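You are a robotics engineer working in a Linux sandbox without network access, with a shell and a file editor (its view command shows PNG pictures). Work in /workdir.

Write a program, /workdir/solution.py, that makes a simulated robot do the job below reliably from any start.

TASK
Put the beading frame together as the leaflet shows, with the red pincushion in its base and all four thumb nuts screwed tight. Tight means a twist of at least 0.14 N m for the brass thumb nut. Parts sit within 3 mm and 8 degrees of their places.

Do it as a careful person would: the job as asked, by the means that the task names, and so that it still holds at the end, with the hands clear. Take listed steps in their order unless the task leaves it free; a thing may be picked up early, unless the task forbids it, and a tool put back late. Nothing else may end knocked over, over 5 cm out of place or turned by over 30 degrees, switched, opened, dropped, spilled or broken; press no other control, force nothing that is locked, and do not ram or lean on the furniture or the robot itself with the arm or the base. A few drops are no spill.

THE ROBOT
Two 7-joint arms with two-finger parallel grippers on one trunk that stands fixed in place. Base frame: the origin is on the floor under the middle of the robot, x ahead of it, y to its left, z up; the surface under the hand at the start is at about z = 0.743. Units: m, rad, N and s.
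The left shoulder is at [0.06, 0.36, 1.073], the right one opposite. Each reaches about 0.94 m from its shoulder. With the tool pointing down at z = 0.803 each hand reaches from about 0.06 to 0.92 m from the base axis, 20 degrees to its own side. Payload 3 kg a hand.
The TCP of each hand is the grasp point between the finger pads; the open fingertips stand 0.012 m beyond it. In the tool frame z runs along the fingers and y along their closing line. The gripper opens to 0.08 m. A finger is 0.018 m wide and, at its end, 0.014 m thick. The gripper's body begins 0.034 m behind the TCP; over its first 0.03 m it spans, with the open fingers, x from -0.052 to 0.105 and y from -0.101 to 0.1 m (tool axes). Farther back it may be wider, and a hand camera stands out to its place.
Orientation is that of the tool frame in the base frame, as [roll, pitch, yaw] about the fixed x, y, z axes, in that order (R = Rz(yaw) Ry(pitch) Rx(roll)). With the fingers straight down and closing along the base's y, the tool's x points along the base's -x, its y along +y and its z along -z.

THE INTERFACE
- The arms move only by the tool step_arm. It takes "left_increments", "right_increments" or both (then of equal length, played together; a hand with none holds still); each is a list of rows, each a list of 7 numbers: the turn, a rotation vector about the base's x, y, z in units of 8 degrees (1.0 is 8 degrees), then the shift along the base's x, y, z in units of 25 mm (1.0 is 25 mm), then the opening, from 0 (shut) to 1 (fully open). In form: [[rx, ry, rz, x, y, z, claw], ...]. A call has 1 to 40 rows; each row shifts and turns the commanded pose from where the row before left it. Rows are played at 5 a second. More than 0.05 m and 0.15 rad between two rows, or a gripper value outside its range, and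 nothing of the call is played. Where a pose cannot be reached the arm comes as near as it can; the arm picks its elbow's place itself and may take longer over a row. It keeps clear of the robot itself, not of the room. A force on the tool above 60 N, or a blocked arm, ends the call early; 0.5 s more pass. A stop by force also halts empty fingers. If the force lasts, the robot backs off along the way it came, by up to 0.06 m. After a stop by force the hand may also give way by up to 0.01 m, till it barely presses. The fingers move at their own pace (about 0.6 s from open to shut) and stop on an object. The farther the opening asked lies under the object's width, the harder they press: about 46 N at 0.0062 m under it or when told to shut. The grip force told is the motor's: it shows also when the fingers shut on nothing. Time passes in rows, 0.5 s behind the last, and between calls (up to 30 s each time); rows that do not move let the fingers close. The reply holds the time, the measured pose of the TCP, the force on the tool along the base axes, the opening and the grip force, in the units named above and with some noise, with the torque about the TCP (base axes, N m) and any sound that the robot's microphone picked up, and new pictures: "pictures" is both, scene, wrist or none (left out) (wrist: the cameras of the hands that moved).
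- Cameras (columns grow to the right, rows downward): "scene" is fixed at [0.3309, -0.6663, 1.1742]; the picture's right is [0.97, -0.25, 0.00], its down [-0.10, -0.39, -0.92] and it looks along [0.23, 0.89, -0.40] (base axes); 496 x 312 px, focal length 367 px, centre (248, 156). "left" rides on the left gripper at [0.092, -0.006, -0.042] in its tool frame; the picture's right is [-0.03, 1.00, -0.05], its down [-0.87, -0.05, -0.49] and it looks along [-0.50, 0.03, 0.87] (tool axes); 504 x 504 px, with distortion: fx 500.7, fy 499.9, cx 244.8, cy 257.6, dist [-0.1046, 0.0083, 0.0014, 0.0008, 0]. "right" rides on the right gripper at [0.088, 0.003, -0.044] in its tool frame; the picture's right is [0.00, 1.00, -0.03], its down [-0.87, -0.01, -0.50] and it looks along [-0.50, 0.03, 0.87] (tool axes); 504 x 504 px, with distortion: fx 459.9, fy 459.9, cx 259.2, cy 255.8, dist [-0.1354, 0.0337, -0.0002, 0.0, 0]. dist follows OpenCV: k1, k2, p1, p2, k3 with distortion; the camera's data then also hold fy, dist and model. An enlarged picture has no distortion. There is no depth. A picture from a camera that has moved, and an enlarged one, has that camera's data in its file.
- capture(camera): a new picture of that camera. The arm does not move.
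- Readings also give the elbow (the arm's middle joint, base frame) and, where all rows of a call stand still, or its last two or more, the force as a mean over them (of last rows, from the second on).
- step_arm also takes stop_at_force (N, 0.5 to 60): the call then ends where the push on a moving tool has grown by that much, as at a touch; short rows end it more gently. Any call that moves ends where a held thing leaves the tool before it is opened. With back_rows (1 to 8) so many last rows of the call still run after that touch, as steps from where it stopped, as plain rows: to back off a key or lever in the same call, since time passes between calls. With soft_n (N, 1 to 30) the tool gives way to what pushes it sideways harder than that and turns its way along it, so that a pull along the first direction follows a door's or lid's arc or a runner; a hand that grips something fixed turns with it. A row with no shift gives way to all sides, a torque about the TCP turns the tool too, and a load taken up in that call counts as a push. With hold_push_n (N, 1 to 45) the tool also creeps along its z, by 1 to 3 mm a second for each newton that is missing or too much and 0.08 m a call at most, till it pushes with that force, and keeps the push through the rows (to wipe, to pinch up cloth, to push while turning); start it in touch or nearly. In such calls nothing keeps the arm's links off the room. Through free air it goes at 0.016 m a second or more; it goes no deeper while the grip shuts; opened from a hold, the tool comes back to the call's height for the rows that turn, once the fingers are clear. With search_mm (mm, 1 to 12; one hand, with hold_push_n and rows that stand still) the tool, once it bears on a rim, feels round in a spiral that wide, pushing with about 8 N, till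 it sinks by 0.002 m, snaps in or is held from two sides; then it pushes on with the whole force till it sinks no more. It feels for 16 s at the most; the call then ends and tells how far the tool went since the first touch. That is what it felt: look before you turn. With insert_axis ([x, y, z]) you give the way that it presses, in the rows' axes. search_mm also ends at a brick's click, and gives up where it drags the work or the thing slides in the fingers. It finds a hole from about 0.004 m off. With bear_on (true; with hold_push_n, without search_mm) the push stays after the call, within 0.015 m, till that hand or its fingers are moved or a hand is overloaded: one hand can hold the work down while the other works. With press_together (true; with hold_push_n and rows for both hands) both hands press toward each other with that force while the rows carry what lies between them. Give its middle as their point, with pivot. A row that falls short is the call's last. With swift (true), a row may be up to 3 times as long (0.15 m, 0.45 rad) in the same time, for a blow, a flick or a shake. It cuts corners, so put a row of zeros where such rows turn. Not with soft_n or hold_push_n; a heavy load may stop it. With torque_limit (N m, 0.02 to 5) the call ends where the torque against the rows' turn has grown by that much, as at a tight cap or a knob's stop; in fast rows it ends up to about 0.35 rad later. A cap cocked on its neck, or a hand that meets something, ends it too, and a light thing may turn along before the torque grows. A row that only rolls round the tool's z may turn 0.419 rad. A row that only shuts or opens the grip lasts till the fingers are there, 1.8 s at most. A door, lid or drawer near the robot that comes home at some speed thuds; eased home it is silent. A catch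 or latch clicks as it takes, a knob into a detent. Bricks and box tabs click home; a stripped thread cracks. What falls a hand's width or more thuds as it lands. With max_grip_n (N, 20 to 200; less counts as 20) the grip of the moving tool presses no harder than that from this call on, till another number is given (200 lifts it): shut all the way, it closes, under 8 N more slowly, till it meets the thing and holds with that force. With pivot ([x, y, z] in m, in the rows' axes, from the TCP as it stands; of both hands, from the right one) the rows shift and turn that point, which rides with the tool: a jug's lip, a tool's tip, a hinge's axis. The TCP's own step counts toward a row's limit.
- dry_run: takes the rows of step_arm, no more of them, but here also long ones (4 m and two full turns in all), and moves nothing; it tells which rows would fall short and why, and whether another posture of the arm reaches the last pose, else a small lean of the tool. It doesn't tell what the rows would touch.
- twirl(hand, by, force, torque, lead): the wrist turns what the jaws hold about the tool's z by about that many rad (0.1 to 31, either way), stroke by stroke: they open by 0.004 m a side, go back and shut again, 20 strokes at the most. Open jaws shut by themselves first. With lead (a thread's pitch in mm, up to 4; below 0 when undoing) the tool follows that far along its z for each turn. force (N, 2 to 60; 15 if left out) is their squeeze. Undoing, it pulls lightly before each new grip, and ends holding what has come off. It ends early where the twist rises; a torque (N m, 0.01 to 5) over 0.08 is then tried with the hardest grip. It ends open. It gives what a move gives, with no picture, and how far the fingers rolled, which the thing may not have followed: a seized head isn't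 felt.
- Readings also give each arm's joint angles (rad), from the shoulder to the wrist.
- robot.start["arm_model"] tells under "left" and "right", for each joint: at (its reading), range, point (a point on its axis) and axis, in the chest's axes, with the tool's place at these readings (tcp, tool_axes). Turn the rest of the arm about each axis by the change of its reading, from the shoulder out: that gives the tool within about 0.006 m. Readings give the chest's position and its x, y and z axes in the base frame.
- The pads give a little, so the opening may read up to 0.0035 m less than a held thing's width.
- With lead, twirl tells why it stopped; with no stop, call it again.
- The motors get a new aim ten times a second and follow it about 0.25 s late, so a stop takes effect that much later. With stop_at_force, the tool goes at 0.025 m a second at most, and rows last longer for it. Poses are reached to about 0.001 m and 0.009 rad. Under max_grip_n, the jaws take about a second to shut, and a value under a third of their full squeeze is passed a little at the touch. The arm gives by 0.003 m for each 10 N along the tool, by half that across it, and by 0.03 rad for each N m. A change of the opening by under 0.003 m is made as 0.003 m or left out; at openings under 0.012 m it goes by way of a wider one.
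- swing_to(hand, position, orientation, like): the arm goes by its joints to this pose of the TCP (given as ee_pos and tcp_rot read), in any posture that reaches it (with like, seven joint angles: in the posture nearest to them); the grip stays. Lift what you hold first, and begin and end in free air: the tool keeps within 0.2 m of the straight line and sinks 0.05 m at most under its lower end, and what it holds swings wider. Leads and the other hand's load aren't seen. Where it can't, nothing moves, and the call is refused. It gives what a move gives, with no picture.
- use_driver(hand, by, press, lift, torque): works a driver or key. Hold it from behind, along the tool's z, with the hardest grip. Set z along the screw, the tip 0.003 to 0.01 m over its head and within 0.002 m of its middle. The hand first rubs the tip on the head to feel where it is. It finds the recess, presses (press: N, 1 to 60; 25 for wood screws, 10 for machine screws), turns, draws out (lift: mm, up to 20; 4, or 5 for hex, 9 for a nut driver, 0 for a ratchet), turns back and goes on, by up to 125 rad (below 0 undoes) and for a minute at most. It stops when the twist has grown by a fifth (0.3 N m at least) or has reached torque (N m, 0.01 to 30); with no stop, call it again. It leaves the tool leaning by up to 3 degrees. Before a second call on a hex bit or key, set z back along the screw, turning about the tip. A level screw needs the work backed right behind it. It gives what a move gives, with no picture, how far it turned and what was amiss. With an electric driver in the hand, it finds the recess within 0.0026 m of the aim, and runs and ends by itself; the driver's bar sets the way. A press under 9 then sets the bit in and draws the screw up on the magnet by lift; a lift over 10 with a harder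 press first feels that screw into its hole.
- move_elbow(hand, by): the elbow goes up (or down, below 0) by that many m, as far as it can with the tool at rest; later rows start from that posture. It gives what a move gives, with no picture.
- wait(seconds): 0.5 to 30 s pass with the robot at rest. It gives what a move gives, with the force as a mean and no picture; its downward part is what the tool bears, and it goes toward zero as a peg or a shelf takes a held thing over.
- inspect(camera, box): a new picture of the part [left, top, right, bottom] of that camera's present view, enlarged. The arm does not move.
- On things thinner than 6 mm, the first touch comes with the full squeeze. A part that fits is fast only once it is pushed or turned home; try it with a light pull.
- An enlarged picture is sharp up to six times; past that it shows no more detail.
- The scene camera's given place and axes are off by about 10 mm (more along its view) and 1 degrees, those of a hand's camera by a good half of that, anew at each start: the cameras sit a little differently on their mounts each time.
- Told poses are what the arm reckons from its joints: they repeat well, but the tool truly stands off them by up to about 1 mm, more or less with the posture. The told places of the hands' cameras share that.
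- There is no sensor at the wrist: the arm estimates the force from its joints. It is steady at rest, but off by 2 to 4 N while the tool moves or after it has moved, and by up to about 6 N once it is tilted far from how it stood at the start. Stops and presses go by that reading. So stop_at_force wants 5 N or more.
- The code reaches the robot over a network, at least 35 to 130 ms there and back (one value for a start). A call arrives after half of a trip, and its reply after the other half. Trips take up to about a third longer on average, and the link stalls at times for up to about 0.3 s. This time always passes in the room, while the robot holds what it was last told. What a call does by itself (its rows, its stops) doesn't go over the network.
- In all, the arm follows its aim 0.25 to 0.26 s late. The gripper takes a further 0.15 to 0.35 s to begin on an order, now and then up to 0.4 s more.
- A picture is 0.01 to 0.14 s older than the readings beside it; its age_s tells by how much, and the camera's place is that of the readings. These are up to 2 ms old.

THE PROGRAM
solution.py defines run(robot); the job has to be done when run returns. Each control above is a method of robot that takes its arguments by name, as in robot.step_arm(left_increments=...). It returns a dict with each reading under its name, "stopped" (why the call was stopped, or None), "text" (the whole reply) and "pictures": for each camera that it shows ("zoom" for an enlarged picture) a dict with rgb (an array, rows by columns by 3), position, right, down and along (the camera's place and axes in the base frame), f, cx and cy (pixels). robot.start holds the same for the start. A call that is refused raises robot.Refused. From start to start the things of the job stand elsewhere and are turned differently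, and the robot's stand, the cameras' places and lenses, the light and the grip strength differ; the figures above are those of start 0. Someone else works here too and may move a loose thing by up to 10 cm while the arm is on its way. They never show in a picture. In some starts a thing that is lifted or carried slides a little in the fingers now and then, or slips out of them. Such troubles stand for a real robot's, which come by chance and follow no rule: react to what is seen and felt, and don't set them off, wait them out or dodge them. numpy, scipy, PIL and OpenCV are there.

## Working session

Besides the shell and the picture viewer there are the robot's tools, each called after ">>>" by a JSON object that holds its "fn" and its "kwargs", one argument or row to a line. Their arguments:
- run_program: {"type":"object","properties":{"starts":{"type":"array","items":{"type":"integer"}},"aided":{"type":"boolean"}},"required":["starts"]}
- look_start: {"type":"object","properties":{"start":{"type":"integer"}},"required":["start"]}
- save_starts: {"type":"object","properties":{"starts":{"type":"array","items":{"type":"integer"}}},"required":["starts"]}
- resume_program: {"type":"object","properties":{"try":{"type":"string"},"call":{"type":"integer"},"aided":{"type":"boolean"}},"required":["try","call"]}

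Start 0 reads:
clock: 0.0
left_ee_pos: [0.4816, 0.2818, 1.0838]
left_tcp_rot: [3.142, 0.0, 3.142]
left_wrist_force: [0.0, 0.0, 0.0]
left_torque: [0.0, 0.0, 0.0]
left_grip_width: 0.0801
left_grip_force: 0.1
left_joint angles: [0.07, -0.372, 0.105, 2.426, 0.044, 1.084, 0.148]
left_elbow: [0.0209, 0.354, 1.3971]
right_ee_pos: [0.6335, -0.1447, 1.0306]
right_tcp_rot: [-3.142, 0.0, 3.142]
right_wrist_force: [0.0, 0.0, 0.0]
right_torque: [0.0, 0.0, 0.0]
right_grip_width: 0.0801
right_grip_force: 0.0
right_joint angles: [0.297, 0.23, 0.066, 1.874, -0.017, 1.038, 0.37]
right_elbow: [0.2039, -0.31, 1.362]
chest position: [0.0001, -0.0001, 1.073]
chest axes: [[1.0, 0.0, 0.0], [0.0, 1.0, 0.0], [0.0, 0.0, 1.0]]
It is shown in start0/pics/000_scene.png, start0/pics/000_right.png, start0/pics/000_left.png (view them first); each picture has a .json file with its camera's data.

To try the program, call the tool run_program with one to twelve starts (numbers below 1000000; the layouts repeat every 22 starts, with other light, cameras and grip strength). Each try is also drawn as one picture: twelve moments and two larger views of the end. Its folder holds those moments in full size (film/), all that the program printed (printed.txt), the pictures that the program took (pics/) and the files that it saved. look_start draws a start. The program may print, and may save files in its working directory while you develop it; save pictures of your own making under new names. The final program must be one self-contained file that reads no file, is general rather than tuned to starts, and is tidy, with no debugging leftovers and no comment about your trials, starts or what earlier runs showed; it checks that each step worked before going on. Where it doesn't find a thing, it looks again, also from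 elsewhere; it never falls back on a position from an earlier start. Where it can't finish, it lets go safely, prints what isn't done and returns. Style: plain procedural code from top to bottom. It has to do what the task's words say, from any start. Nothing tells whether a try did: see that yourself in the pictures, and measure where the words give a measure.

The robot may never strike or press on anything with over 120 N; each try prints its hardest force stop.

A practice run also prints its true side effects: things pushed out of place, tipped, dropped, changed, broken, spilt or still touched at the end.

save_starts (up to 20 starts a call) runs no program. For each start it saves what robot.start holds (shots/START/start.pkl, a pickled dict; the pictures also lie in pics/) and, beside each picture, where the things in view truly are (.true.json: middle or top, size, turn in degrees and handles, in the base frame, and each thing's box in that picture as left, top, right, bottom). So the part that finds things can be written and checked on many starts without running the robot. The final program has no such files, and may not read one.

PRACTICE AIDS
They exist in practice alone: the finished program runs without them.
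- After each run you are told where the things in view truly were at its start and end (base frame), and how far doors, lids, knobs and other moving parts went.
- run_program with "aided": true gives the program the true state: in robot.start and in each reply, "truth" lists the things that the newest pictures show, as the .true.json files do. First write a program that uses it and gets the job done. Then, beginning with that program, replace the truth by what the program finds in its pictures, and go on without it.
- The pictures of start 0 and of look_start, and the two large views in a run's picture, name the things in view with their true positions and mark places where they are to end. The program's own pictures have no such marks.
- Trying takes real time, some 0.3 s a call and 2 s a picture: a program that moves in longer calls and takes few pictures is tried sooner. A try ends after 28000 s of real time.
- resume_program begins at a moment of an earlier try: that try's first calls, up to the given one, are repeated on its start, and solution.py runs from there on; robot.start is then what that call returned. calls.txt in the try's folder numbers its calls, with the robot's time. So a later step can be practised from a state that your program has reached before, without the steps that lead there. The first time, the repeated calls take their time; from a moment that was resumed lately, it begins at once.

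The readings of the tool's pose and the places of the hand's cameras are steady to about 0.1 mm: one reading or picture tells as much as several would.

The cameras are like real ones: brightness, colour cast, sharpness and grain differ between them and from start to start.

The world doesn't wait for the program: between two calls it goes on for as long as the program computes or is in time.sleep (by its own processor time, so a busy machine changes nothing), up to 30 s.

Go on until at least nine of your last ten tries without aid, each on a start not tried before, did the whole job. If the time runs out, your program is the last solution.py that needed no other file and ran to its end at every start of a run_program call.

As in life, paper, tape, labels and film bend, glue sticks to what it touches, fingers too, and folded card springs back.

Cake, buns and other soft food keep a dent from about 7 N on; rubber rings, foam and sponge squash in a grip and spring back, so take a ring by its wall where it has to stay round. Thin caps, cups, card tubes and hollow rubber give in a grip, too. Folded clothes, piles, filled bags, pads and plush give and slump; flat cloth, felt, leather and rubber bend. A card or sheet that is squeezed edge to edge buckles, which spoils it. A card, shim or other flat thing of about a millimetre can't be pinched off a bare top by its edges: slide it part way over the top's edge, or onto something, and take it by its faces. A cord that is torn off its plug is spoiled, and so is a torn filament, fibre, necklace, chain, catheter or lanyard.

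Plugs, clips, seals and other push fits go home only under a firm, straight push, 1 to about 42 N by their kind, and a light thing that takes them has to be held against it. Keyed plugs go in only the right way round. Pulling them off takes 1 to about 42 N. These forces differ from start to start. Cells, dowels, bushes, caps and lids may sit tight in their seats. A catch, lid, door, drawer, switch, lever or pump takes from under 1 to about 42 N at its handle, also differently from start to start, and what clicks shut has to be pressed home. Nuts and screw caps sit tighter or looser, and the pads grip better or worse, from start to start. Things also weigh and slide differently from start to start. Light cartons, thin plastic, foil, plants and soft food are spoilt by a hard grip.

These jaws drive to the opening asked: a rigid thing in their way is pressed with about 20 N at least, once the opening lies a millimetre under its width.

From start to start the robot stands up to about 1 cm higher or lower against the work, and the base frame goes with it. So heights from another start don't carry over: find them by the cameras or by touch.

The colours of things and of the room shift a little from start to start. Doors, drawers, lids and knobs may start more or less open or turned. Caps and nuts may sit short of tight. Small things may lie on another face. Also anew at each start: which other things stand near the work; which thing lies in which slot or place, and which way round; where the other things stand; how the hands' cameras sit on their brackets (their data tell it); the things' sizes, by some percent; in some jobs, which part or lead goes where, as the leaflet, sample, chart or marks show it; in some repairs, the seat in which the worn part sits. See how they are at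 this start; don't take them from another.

```bash
cd /workdir; ls -laR . | head -50; cat start0/pics/*.json; nproc; python3 -c "import cv2,scipy,numpy;print(cv2.__version__,scipy.__version__,numpy.__version__)"
```

```text
.:
total 16
drwxr-xr-x  4 agent agent 4096 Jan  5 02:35 .
drwxr-xr-x 22 root  root  4096 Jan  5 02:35 ..
drwxr-xr-x  2 agent agent 4096 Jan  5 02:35 pics
drwxr-xr-x  3 agent agent 4096 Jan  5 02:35 start0

./pics:
total 8
drwxr-xr-x 2 agent agent 4096 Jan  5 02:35 .
drwxr-xr-x 4 agent agent 4096 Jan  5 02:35 ..

./start0:
total 12
drwxr-xr-x 3 agent agent 4096 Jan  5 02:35 .
drwxr-xr-x 4 agent agent 4096 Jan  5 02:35 ..
drwxr-xr-x 2 agent agent 4096 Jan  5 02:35 pics

./start0/pics:
total 916
drwxr-xr-x 2 agent agent   4096 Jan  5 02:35 .
drwxr-xr-x 3 agent agent   4096 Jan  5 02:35 ..
-rw-r--r-- 1 agent agent    275 Jan  1  1970 000_left.json
-rw-r--r-- 1 agent agent 368110 Jan  1  1970 000_left.png
-rw-r--r-- 1 agent agent    273 Jan  1  1970 000_right.json
-rw-r--r-- 1 agent agent 315269 Jan  1  1970 000_right.png
-rw-r--r-- 1 agent agent    199 Jan  1  1970 000_scene.json
-rw-r--r-- 1 agent agent 232143 Jan  1  1970 000_scene.png
{"position": [0.3899, 0.275, 1.1257], "right": [0.0324, 0.9981, 0.0531], "down": [0.8684, -0.0544, 0.4929], "along": [0.4949, 0.0301, -0.8685], "f": 500.7, "cx": 244.8, "cy": 257.6, "fy": 499.9, "dist": [-0.1046, 0.0083, 0.0014, 0.0008, 0], "model": "radial", "age_s": 0.026}{"position": [0.5455, -0.1417, 1.0746], "right": [-0.0012, 0.9996, 0.0309], "down": [0.8664, -0.0144, 0.499], "along": [0.4992, 0.0274, -0.866], "f": 459.9, "cx": 259.2, "cy": 255.8, "fy": 459.9, "dist": [-0.1354, 0.0337, -0.0002, 0.0, 0], "model": "radial", "age_s": 0.02}{"position": [0.3309, -0.6663, 1.1742], "right": [0.9679, -0.2515, 0.0], "down":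 [-0.1005, -0.3868, -0.9167], "along": [0.2305, 0.8872, -0.3996], "f": 367.4, "cx": 248.0, "cy": 156.0, "age_s": 0.059}2
4.12.0 1.16.1 2.3.5
```

View /workdir/start0/pics/000_scene.png

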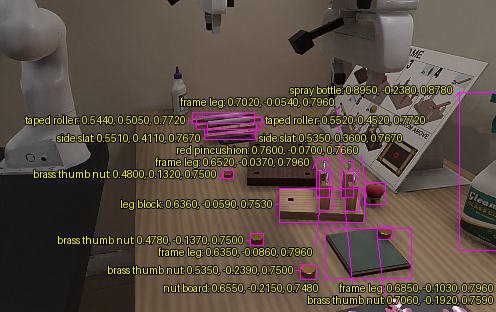

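View /workdir/start0/pics/000_right.png

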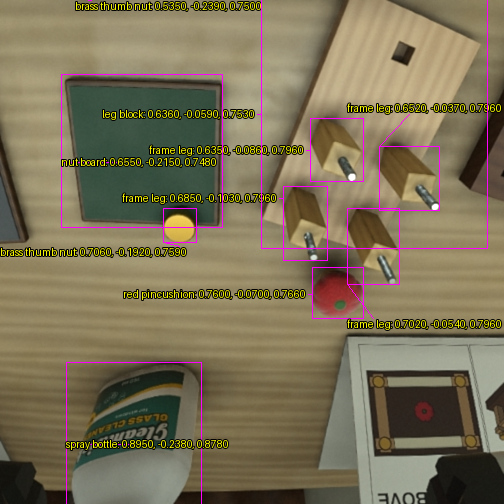

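View /workdir/start0/pics/000_left.png

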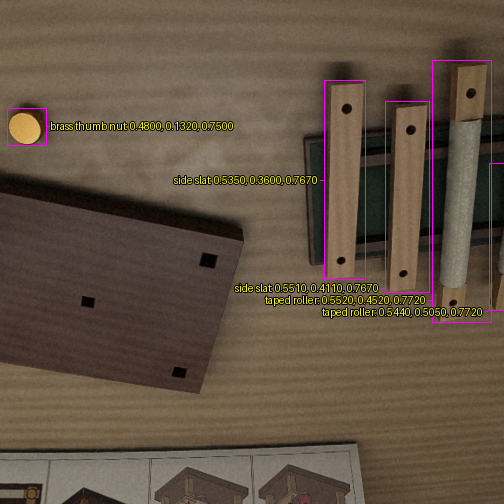

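>>> {"fn": "save_starts", "kwargs": {
  "starts": [0,1,2,3,4,5,6,7,8,9,10,11,12,13,14,15,16,17,18,19]
}}

```text
shots/0: start.pkl, pics/000_scene.true.json, pics/000_right.true.json, pics/000_left.true.json
shots/1: start.pkl, pics/000_scene.true.json, pics/000_right.true.json, pics/000_left.true.json
shots/2: start.pkl, pics/000_scene.true.json, pics/000_right.true.json, pics/000_left.true.json
shots/3: start.pkl, pics/000_scene.true.json, pics/000_right.true.json, pics/000_left.true.json
shots/4: start.pkl, pics/000_scene.true.json, pics/000_right.true.json, pics/000_left.true.json
shots/5: start.pkl, pics/000_scene.true.json, pics/000_right.true.json, pics/000_left.true.json
shots/6: start.pkl, pics/000_scene.true.json, pics/000_right.true.json, pics/000_left.true.json
shots/7: start.pkl, pics/000_scene.true.json, pics/000_right.true.json, pics/000_left.true.json
shots/8: start.pkl, pics/000_scene.true.json, pics/000_right.true.json, pics/000_left.true.json
shots/9: start.pkl, pics/000_scene.true.json, pics/000_right.true.json, pics/000_left.true.json
shots/10: start.pkl, pics/000_scene.true.json, pics/000_right.true.json, pics/000_left.true.json
shots/11: start.pkl, pics/000_scene.true.json, pics/000_right.true.json, pics/000_left.true.json
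shots/12: start.pkl, pics/000_scene.true.json, pics/000_right.true.json, pics/000_left.true.json
shots/13: start.pkl, pics/000_scene.true.json, pics/000_right.true.json, pics/000_left.true.json
shots/14: start.pkl, pics/000_scene.true.json, pics/000_right.true.json, pics/000_left.true.json
shots/15: start.pkl, pics/000_scene.true.json, pics/000_right.true.json, pics/000_left.true.json
shots/16: start.pkl, pics/000_scene.true.json, pics/000_right.true.json, pics/000_left.true.json
shots/17: start.pkl, 
shots/18: start.pkl, pics/000_scene.true.json, pics/000_right.true.json, pics/000_left.true.json
shots/19: start.pkl, pics/000_scene.true.json, pics/000_right.true.json, pics/000_left.true.json
```

>>> {"fn": "look_start", "kwargs": {
  "start": 1
}}

```text
clock: 0.0
left_ee_pos: [0.4032, 0.425, 1.0371]
left_tcp_rot: [-3.142, 0.0, 3.142]
left_wrist_force: [0.0, 0.0, 0.0]
left_torque: [0.0, 0.0, 0.0]
left_grip_width: 0.0799
left_grip_force: 0.1
left_joint angles: [-0.232, -0.588, 0.045, 2.728, 0.03, 1.002, -0.209]
left_elbow: [-0.0431, 0.3318, 1.3819]
right_ee_pos: [0.562, -0.0273, 1.065]
right_tcp_rot: [3.141, 0.0, -3.141]
right_wrist_force: [0.0, 0.0, 0.0]
right_torque: [0.0, 0.0, 0.0]
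right_grip_width: 0.0799
right_grip_force: 0.0
right_joint angles: [0.503, 0.168, 0.087, 1.869, -0.016, 1.105, 0.595]
right_elbow: [0.1741, -0.289, 1.3709]
chest position: [0.0001, 0.0, 1.073]
chest axes: [[1.0, 0.0004, 0.0], [-0.0004, 1.0, 0.0], [0.0, 0.0, 1.0]]
pictures: runs/002_start1/pics/000_scene.png, runs/002_start1/pics/000_right.png, runs/002_start1/pics/000_left.png
```

```bash
cd /workdir; ls -R shots/0 shots/17; for f in shots/0/pics/*.true.json; do echo $f; cat $f; echo; done; python3 -c "
import pickle
s=pickle.load(open('shots/0/start.pkl','rb'))
for k,v in s.items():
    if k=='pictures':
        for c,p in v.items(): print(c,{a:(b if a!='rgb' else b.shape) for a,b in p.items()})
    else: print(k,repr(v))
"
```

```text
shots/0:
pics
start.pkl

shots/0/pics:
000_left.json
000_left.png
000_left.true.json
000_right.json
000_right.png
000_right.true.json
000_scene.json
000_scene.png
000_scene.true.json

shots/17:
pics
start.pkl

shots/17/pics:
000_left.json
000_left.png
000_right.json
000_right.png
000_scene.json
000_scene.png
shots/0/pics/000_left.true.json
{"time_s": 0.0, "things": [{"name": "red pincushion", "centre": [0.76, -0.07, 0.766], "size": [0.04, 0.04, 0.045], "yaw": 88.0, "tilt": 0, "foot_top_z": [0.743, 0.788]}, {"name": "frame leg", "centre": [0.702, -0.054, 0.796], "size": [0.019, 0.019, 0.097], "yaw": 71.0, "tilt": 0, "foot_top_z": [0.748, 0.845]}, {"name": "frame leg", "centre": [0.685, -0.103, 0.796], "size": [0.019, 0.019, 0.097], "yaw": 157.0, "tilt": 0, "foot_top_z": [0.748, 0.845]}, {"name": "frame leg", "centre": [0.652, -0.037, 0.796], "size": [0.019, 0.019, 0.097], "yaw": 174.0, "tilt": 0, "foot_top_z": [0.748, 0.845]}, {"name": "frame leg", "centre": [0.635, -0.086, 0.796], "size": [0.019, 0.019, 0.097], "yaw": 71.0, "tilt": 0, "foot_top_z":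 [0.748, 0.845]}, {"name": "side slat", "centre": [0.535, 0.36, 0.767], "size": [0.022, 0.155, 0.009], "yaw": 92.0, "tilt": 0, "foot_top_z": [0.762, 0.771], "box": [324, 80, 365, 279]}, {"name": "taped roller", "centre": [0.552, 0.452, 0.772], "size": [0.214, 0.021, 0.021], "yaw": -174.0, "tilt": 0, "foot_top_z": [0.762, 0.783], "box": [432, 60, 491, 322]}, {"name": "side slat", "centre": [0.551, 0.411, 0.767], "size": [0.022, 0.155, 0.009], "yaw": 95.0, "tilt": 0, "foot_top_z": [0.762, 0.771], "box": [385, 101, 429, 292]}, {"name": "taped roller", "centre": [0.544, 0.505, 0.772], "size": [0.214, 0.021, 0.021], "yaw": 4.0, "tilt": 0, "foot_top_z": [0.762, 0.783], "box": [489, 163, 515, 310]}, {"name": "brass thumb nut", "centre": [0.48, 0.132, 0.75], "size": [0.024, 0.024, 0.013], "yaw": -179.0, "tilt": 0, "foot_top_z": [0.743, 0.756], "box": [7, 108, 46, 145]}, {"name": "brass thumb nut", "centre": [0.535, -0.239, 0.75], "size": [0.024, 0.024, 0.013], "yaw": 47.0, "tilt": 0, "foot_top_z": [0.743, 0.756]}, {"name": "brass thumb nut", "centre": [0.478, -0.137, 0.75], "size": [0.024, 0.024, 0.013], "yaw": -8.0, "tilt": 0, "foot_top_z": [0.743, 0.756]}, {"name": "brass thumb nut", "centre": [0.706, -0.192, 0.759], "size": [0.024, 0.024, 0.013], "yaw": 176.0, "tilt": 0, "foot_top_z": [0.753, 0.766]}, {"name": "leg block", "centre": [0.636, -0.059, 0.753], "size": [0.093, 0.168, 0.019], "yaw": -109.0, "tilt": 0, "foot_top_z": [0.743, 0.762]}, {"name": "nut board", "centre": [0.655, -0.215, 0.748], "size": [0.108, 0.108, 0.01], "yaw": -93.0, "tilt": 0, "foot_top_z": [0.743, 0.753]}, {"name": "spray bottle", "centre": [0.895, -0.238, 0.878], "size": [0.111, 0.058, 0.27], "yaw": -68.0, "tilt": 0, "foot_top_z": [0.743, 1.013]}]}
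shots/0/pics/000_right.true.json
{"time_s": 0.0, "things": [{"name": "red pincushion", "centre": [0.76, -0.07, 0.766], "size": [0.04, 0.04, 0.045], "yaw": 88.0, "tilt": 0, "foot_top_z": [0.743, 0.788], "box": [312, 267, 363, 318]}, {"name": "frame leg", "centre": [0.702, -0.054, 0.796], "size": [0.019, 0.019, 0.097], "yaw": 71.0, "tilt": 0, "foot_top_z": [0.748, 0.845], "box": [347, 208, 399, 284]}, {"name": "frame leg", "centre": [0.685, -0.103, 0.796], "size": [0.019, 0.019, 0.097], "yaw": 157.0, "tilt": 0, "foot_top_z": [0.748, 0.845], "box": [283, 186, 327, 260]}, {"name": "frame leg", "centre": [0.652, -0.037, 0.796], "size": [0.019, 0.019, 0.097], "yaw": 174.0, "tilt": 0, "foot_top_z": [0.748, 0.845], "box": [379, 146, 439, 210]}, {"name": "frame leg", "centre": [0.635, -0.086, 0.796], "size": [0.019, 0.019, 0.097], "yaw": 71.0, "tilt": 0, "foot_top_z": [0.748, 0.845], "box": [310, 118, 363, 181]}, {"name": "side slat", "centre": [0.535, 0.36, 0.767], "size": [0.022, 0.155, 0.009], "yaw": 92.0, "tilt": 0, "foot_top_z": [0.762, 0.771]}, {"name": "taped roller", "centre": [0.552, 0.452, 0.772], "size": [0.214, 0.021, 0.021], "yaw": -174.0, "tilt": 0, "foot_top_z": [0.762, 0.783]}, {"name": "side slat", "centre": [0.551, 0.411, 0.767], "size": [0.022, 0.155, 0.009], "yaw": 95.0, "tilt": 0, "foot_top_z": [0.762, 0.771]}, {"name": "taped roller", "centre": [0.544, 0.505, 0.772], "size": [0.214, 0.021, 0.021], "yaw": 4.0, "tilt": 0, "foot_top_z": [0.762, 0.783]}, {"name": "brass thumb nut", "centre": [0.48, 0.132, 0.75], "size": [0.024, 0.024, 0.013], "yaw": -179.0, "tilt": 0, "foot_top_z": [0.743, 0.756]}, {"name": "brass thumb nut", "centre": [0.535, -0.239, 0.75], "size": [0.024, 0.024, 0.013], "yaw": 47.0, "tilt": 0, "foot_top_z": [0.743, 0.756], "box": [75, -12, 108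, -2]}, {"name": "brass thumb nut", "centre": [0.478, -0.137, 0.75], "size": [0.024, 0.024, 0.013], "yaw": -8.0, "tilt": 0, "foot_top_z": [0.743, 0.756]}, {"name": "brass thumb nut", "centre": [0.706, -0.192, 0.759], "size": [0.024, 0.024, 0.013], "yaw": 176.0, "tilt": 0, "foot_top_z": [0.753, 0.766], "box": [163, 208, 196, 242]}, {"name": "leg block", "centre": [0.636, -0.059, 0.753], "size": [0.093, 0.168, 0.019], "yaw": -109.0, "tilt": 0, "foot_top_z": [0.743, 0.762], "box": [261, -15, 487, 248]}, {"name": "nut board", "centre": [0.655, -0.215, 0.748], "size": [0.108, 0.108, 0.01], "yaw": -93.0, "tilt": 0, "foot_top_z": [0.743, 0.753], "box": [61, 74, 222, 227]}, {"name": "spray bottle", "centre": [0.895, -0.238, 0.878], "size": [0.111, 0.058, 0.27], "yaw": -68.0, "tilt": 0, "foot_top_z": [0.743, 1.013], "box": [66, 362, 201, 526]}]}
shots/0/pics/000_scene.true.json
{"time_s": 0.0, "things": [{"name": "red pincushion", "centre": [0.76, -0.07, 0.766], "size": [0.04, 0.04, 0.045], "yaw": 88.0, "tilt": 0, "foot_top_z": [0.743, 0.788], "box": [365, 182, 385, 204]}, {"name": "frame leg", "centre": [0.702, -0.054, 0.796], "size": [0.019, 0.019, 0.097], "yaw": 71.0, "tilt": 0, "foot_top_z": [0.748, 0.845], "box": [341, 160, 353, 197]}, {"name": "frame leg", "centre": [0.685, -0.103, 0.796], "size": [0.019, 0.019, 0.097], "yaw": 157.0, "tilt": 0, "foot_top_z": [0.748, 0.845], "box": [345, 171, 359, 211]}, {"name": "frame leg", "centre": [0.652, -0.037, 0.796], "size": [0.019, 0.019, 0.097], "yaw": 174.0, "tilt": 0, "foot_top_z": [0.748, 0.845], "box": [316, 159, 329, 197]}, {"name": "frame leg", "centre": [0.635, -0.086, 0.796], "size": [0.019, 0.019, 0.097], "yaw": 71.0, "tilt": 0, "foot_top_z": [0.748, 0.845], "box": [319, 171, 332, 210]}, {"name": "side slat", "centre": [0.535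, 0.36, 0.767], "size": [0.022, 0.155, 0.009], "yaw": 92.0, "tilt": 0, "foot_top_z": [0.762, 0.771], "box": [204, 129, 255, 139]}, {"name": "taped roller", "centre": [0.552, 0.452, 0.772], "size": [0.214, 0.021, 0.021], "yaw": -174.0, "tilt": 0, "foot_top_z": [0.762, 0.783], "box": [196, 116, 261, 129]}, {"name": "side slat", "centre": [0.551, 0.411, 0.767], "size": [0.022, 0.155, 0.009], "yaw": 95.0, "tilt": 0, "foot_top_z": [0.762, 0.771], "box": [207, 123, 256, 133]}, {"name": "taped roller", "centre": [0.544, 0.505, 0.772], "size": [0.214, 0.021, 0.021], "yaw": 4.0, "tilt": 0, "foot_top_z": [0.762, 0.783], "box": [192, 112, 254, 123]}, {"name": "brass thumb nut", "centre": [0.48, 0.132, 0.75], "size": [0.024, 0.024, 0.013], "yaw": -179.0, "tilt": 0, "foot_top_z": [0.743, 0.756], "box": [223, 170, 233, 178]}, {"name": "brass thumb nut", "centre": [0.535, -0.239, 0.75], "size": [0.024, 0.024, 0.013], "yaw": 47.0, "tilt": 0, "foot_top_z": [0.743, 0.756], "box": [300, 264, 316, 279]}, {"name": "brass thumb nut", "centre": [0.478, -0.137, 0.75], "size": [0.024, 0.024, 0.013], "yaw": -8.0, "tilt": 0, "foot_top_z": [0.743, 0.756], "box": [250, 233, 263, 245]}, {"name": "brass thumb nut", "centre": [0.706, -0.192, 0.759], "size": [0.024, 0.024, 0.013], "yaw": 176.0, "tilt": 0, "foot_top_z": [0.753, 0.766], "box": [377, 227, 392, 239]}, {"name": "leg block", "centre": [0.636, -0.059, 0.753], "size": [0.093, 0.168, 0.019], "yaw": -109.0, "tilt": 0, "foot_top_z": [0.743, 0.762], "box": [279, 188, 364, 222]}, {"name": "nut board", "centre": [0.655, -0.215, 0.748], "size": [0.108, 0.108, 0.01], "yaw": -93.0, "tilt": 0, "foot_top_z": [0.743, 0.753], "box": [325, 228, 411, 278]}, {"name": "spray bottle", "centre": [0.895, -0.238, 0.878], "size": [0.111, 0.058, 0.27], "yaw": -68.0,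 "tilt": 0, "foot_top_z": [0.743, 1.013], "box": [459, 92, 496, 250]}]}
stopped None
text 'clock: 0.0\nleft_ee_pos: [0.4816, 0.2818, 1.0838]\nleft_tcp_rot: [3.142, 0.0, 3.142]\nleft_wrist_force: [0.0, 0.0, 0.0]\nleft_torque: [0.0, 0.0, 0.0]\nleft_grip_width: 0.0801\nleft_grip_force: 0.1\nleft_joint angles: [0.07, -0.372, 0.105, 2.426, 0.044, 1.084, 0.148]\nleft_elbow: [0.0209, 0.354, 1.3971]\nright_ee_pos: [0.6335, -0.1447, 1.0306]\nright_tcp_rot: [-3.142, 0.0, 3.142]\nright_wrist_force: [0.0, 0.0, 0.0]\nright_torque: [0.0, 0.0, 0.0]\nright_grip_width: 0.0801\nright_grip_force: 0.0\nright_joint angles: [0.297, 0.23, 0.066, 1.874, -0.017, 1.038, 0.37]\nright_elbow: [0.2039, -0.31, 1.362]\nchest position: [0.0001, -0.0001, 1.073]\nchest axes: [[1.0, 0.0, 0.0], [0.0, 1.0, 0.0], [0.0, 0.0, 1.0]]'
clock 0.0
left_ee_pos [0.4816, 0.2818, 1.0838]
left_tcp_rot [3.142, 0.0, 3.142]
left_wrist_force [0.0, 0.0, 0.0]
left_torque [0.0, 0.0, 0.0]
left_grip_width 0.0801
left_grip_force 0.1
left_joint angles [0.07, -0.372, 0.105, 2.426, 0.044, 1.084, 0.148]
left_elbow [0.0209, 0.354, 1.3971]
right_ee_pos [0.6335, -0.1447, 1.0306]
right_tcp_rot [-3.142, 0.0, 3.142]
right_wrist_force [0.0, 0.0, 0.0]
right_torque [0.0, 0.0, 0.0]
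right_grip_width 0.0801
right_grip_force 0.0
right_joint angles [0.297, 0.23, 0.066, 1.874, -0.017, 1.038, 0.37]
right_elbow [0.2039, -0.31, 1.362]
chest position [0.0001, -0.0001, 1.073]
chest axes [[1.0, 0.0, 0.0], [0.0, 1.0, 0.0], [0.0, 0.0, 1.0]]
scene {'position': array([ 0.3309, -0.6663,  1.1742]), 'right': array([ 0.9679, -0.2515,  0.    ]), 'down': array([-0.1005, -0.3868, -0.9167]), 'along': array([ 0.2305,  0.8872, -0.3996]), 'f': 367.4, 'cx': 248.0, 'cy': 156.0, 'age_s': 0.059, 'rgb': (312, 496, 3)}
right {'position': array([ 0.5455, -0.1417,  1.0746]), 'right': array([-0.0012,  0.9996,  0.0309]), 'down': array([ 0.8664, -0.0144,  0.499 ]), 'along': array([ 0.4992,  0.0274, -0.866 ]), 'f': 459.9, 'cx': 259.2, 'cy': 255.8, 'fy': 459.9, 'dist': array([-0.1354,  0.0337, -0.0002,  0.    ,  0.    ]), 'model': 'radial', 'age_s': 0.02, 'rgb': (504, 504, 3)}
left {'position': array([0.3899, 0.275 , 1.1257]), 'right': array([0.0324, 0.9981, 0.0531]), 'down': array([ 0.8684, -0.0544,  0.4929]), 'along': array([ 0.4949,  0.0301, -0.8685]), 'f': 500.7, 'cx': 244.8, 'cy': 257.6, 'fy': 499.9, 'dist': array([-0.1046,  0.0083,  0.0014,  0.0008,  0.    ]), 'model': 'radial', 'age_s': 0.026, 'rgb': (504, 504, 3)}
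arm_model {'left': {'at': [0.07069, -0.37158, 0.10455, 2.42671, 0.04346, 1.0842, 0.14765], 'range': [[-2.86234, 2.86234], [-1.72788, 1.72788], [-2.86234, 2.86234], [0.10472, 3.03687], [-2.86234, 2.86234], [-0.57596, 3.12414], [-3.64774, 2.07694]], 'point': [[0.06, 0.36, 0.0], [0.06, 0.36, 0.0], [-0.0545, 0.3681, 0.2944], [0.0212, 0.3541, 0.3242], [0.3946, 0.2949, 0.2178], [0.3946, 0.2949, 0.2178], [0.4817, 0.2818, 0.1109]], 'axis': [[0.0, 0.0, -1.0], [0.0705, 0.9975, 0.0], [0.3622, -0.0256, -0.9317], [0.1672, 0.9852, 0.0379], [-0.8746, 0.1304, 0.4669], [0.1472, 0.9891, -0.0005], [-0.0008, 0.0006, 1.0]], 'slides': [False, False, False, False, False, False, False], 'tcp': [0.4818, 0.2818, 0.0109], 'tool_axes': [[-1.0, 0.0002, -0.0008], [0.0002, 1.0, -0.0006], [0.0008, -0.0006, -1.0]]}, 'right': {'at': [0.29706, 0.22986, 0.0665, 1.87483, -0.01763, 1.0376, 0.37036], 'range': [[-2.86234, 2.86234], [-1.72788, 1.72788], [-2.86234, 2.86234], [0.10472, 3.03687], [-2.86234, 2.86234], [-0.57596, 3.12414], [-3.64774, 2.07694]], 'point': [[0.06, -0.36, 0.0], [0.06, -0.36, 0.0], [0.1288, -0.3389, 0.3077], [0.2039, -0.3102, 0.2889], [0.5517, -0.1766, 0.1647], [0.5517, -0.1766, 0.1647], [0.6337, -0.1447, 0.0577]], 'axis': [[0.0, 0.0, 1.0], [-0.2926, 0.9562, 0.0], [0.2178, 0.0667, 0.9737], [-0.3539, 0.9352, 0.0151], [0.8026, 0.312, -0.5084], [-0.3623, 0.9321, 0.0], [-0.0001, 0.0, -1.0]], 'slides': [False, False, False, False, False, False, False], 'tcp': [0.6337, -0.1447, -0.0423], 'tool_axes': [[-1.0, -0.0003, 0.0001], [-0.0003, 1.0, 0.0], [-0.0001, 0.0, -1.0]]}}
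```

>>> {"fn": "save_starts", "kwargs": {
  "starts": [17,20,21,22,23,39]
}}

```text
shots/17: start.pkl, 
shots/20: start.pkl, pics/000_scene.true.json, pics/000_right.true.json, pics/000_left.true.json
shots/21: start.pkl, pics/000_scene.true.json, pics/000_right.true.json, pics/000_left.true.json
shots/22: start.pkl, pics/000_scene.true.json, pics/000_right.true.json, pics/000_left.true.json
shots/23: start.pkl, pics/000_scene.true.json, pics/000_right.true.json, pics/000_left.true.json
shots/39: start.pkl, 
```

```bash
cd /workdir; mkdir -p tmp; cat > tmp/mont.py <<'E'
import sys,cv2,numpy as np
def mont(files,cols,out,scale=1):
    ims=[cv2.imread(f) if isinstance(f,str) else f for f in files]
    ims=[cv2.resize(i,None,fx=scale,fy=scale,interpolation=cv2.INTER_AREA if scale<1 else cv2.INTER_CUBIC) for i in ims]
    h=max(i.shape[0] for i in ims);w=max(i.shape[1] for i in ims)
    rows=(len(ims)+cols-1)//cols
    M=np.zeros((rows*h,cols*w,3),np.uint8)
    for k,i in enumerate(ims):
        r,c=divmod(k,cols);M[r*h:r*h+i.shape[0],c*w:c*w+i.shape[1]]=i
        if isinstance(files[k],str): cv2.putText(M,files[k].replace('shots/','').replace('pics/','').replace('runs/',''),(c*w+3,r*h+12),0,0.4,(0,255,255),1)
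    cv2.imwrite(out,M)
if __name__=='__main__':
    mont(sys.argv[4:],int(sys.argv[2]),sys.argv[1],float(sys.argv[3]))
E
python3 tmp/mont.py tmp/m1.png 3 1 $(for i in 0 1 2 3 4 5 6 7 8 9 10 11; do echo shots/$i/pics/000_scene.png; done)
python3 tmp/mont.py tmp/m2.png 3 1 $(for i in 12 13 14 15 16 17 18 19 20 21 22 39; do echo shots/$i/pics/000_scene.png; done)
```

```text
(no output)
```

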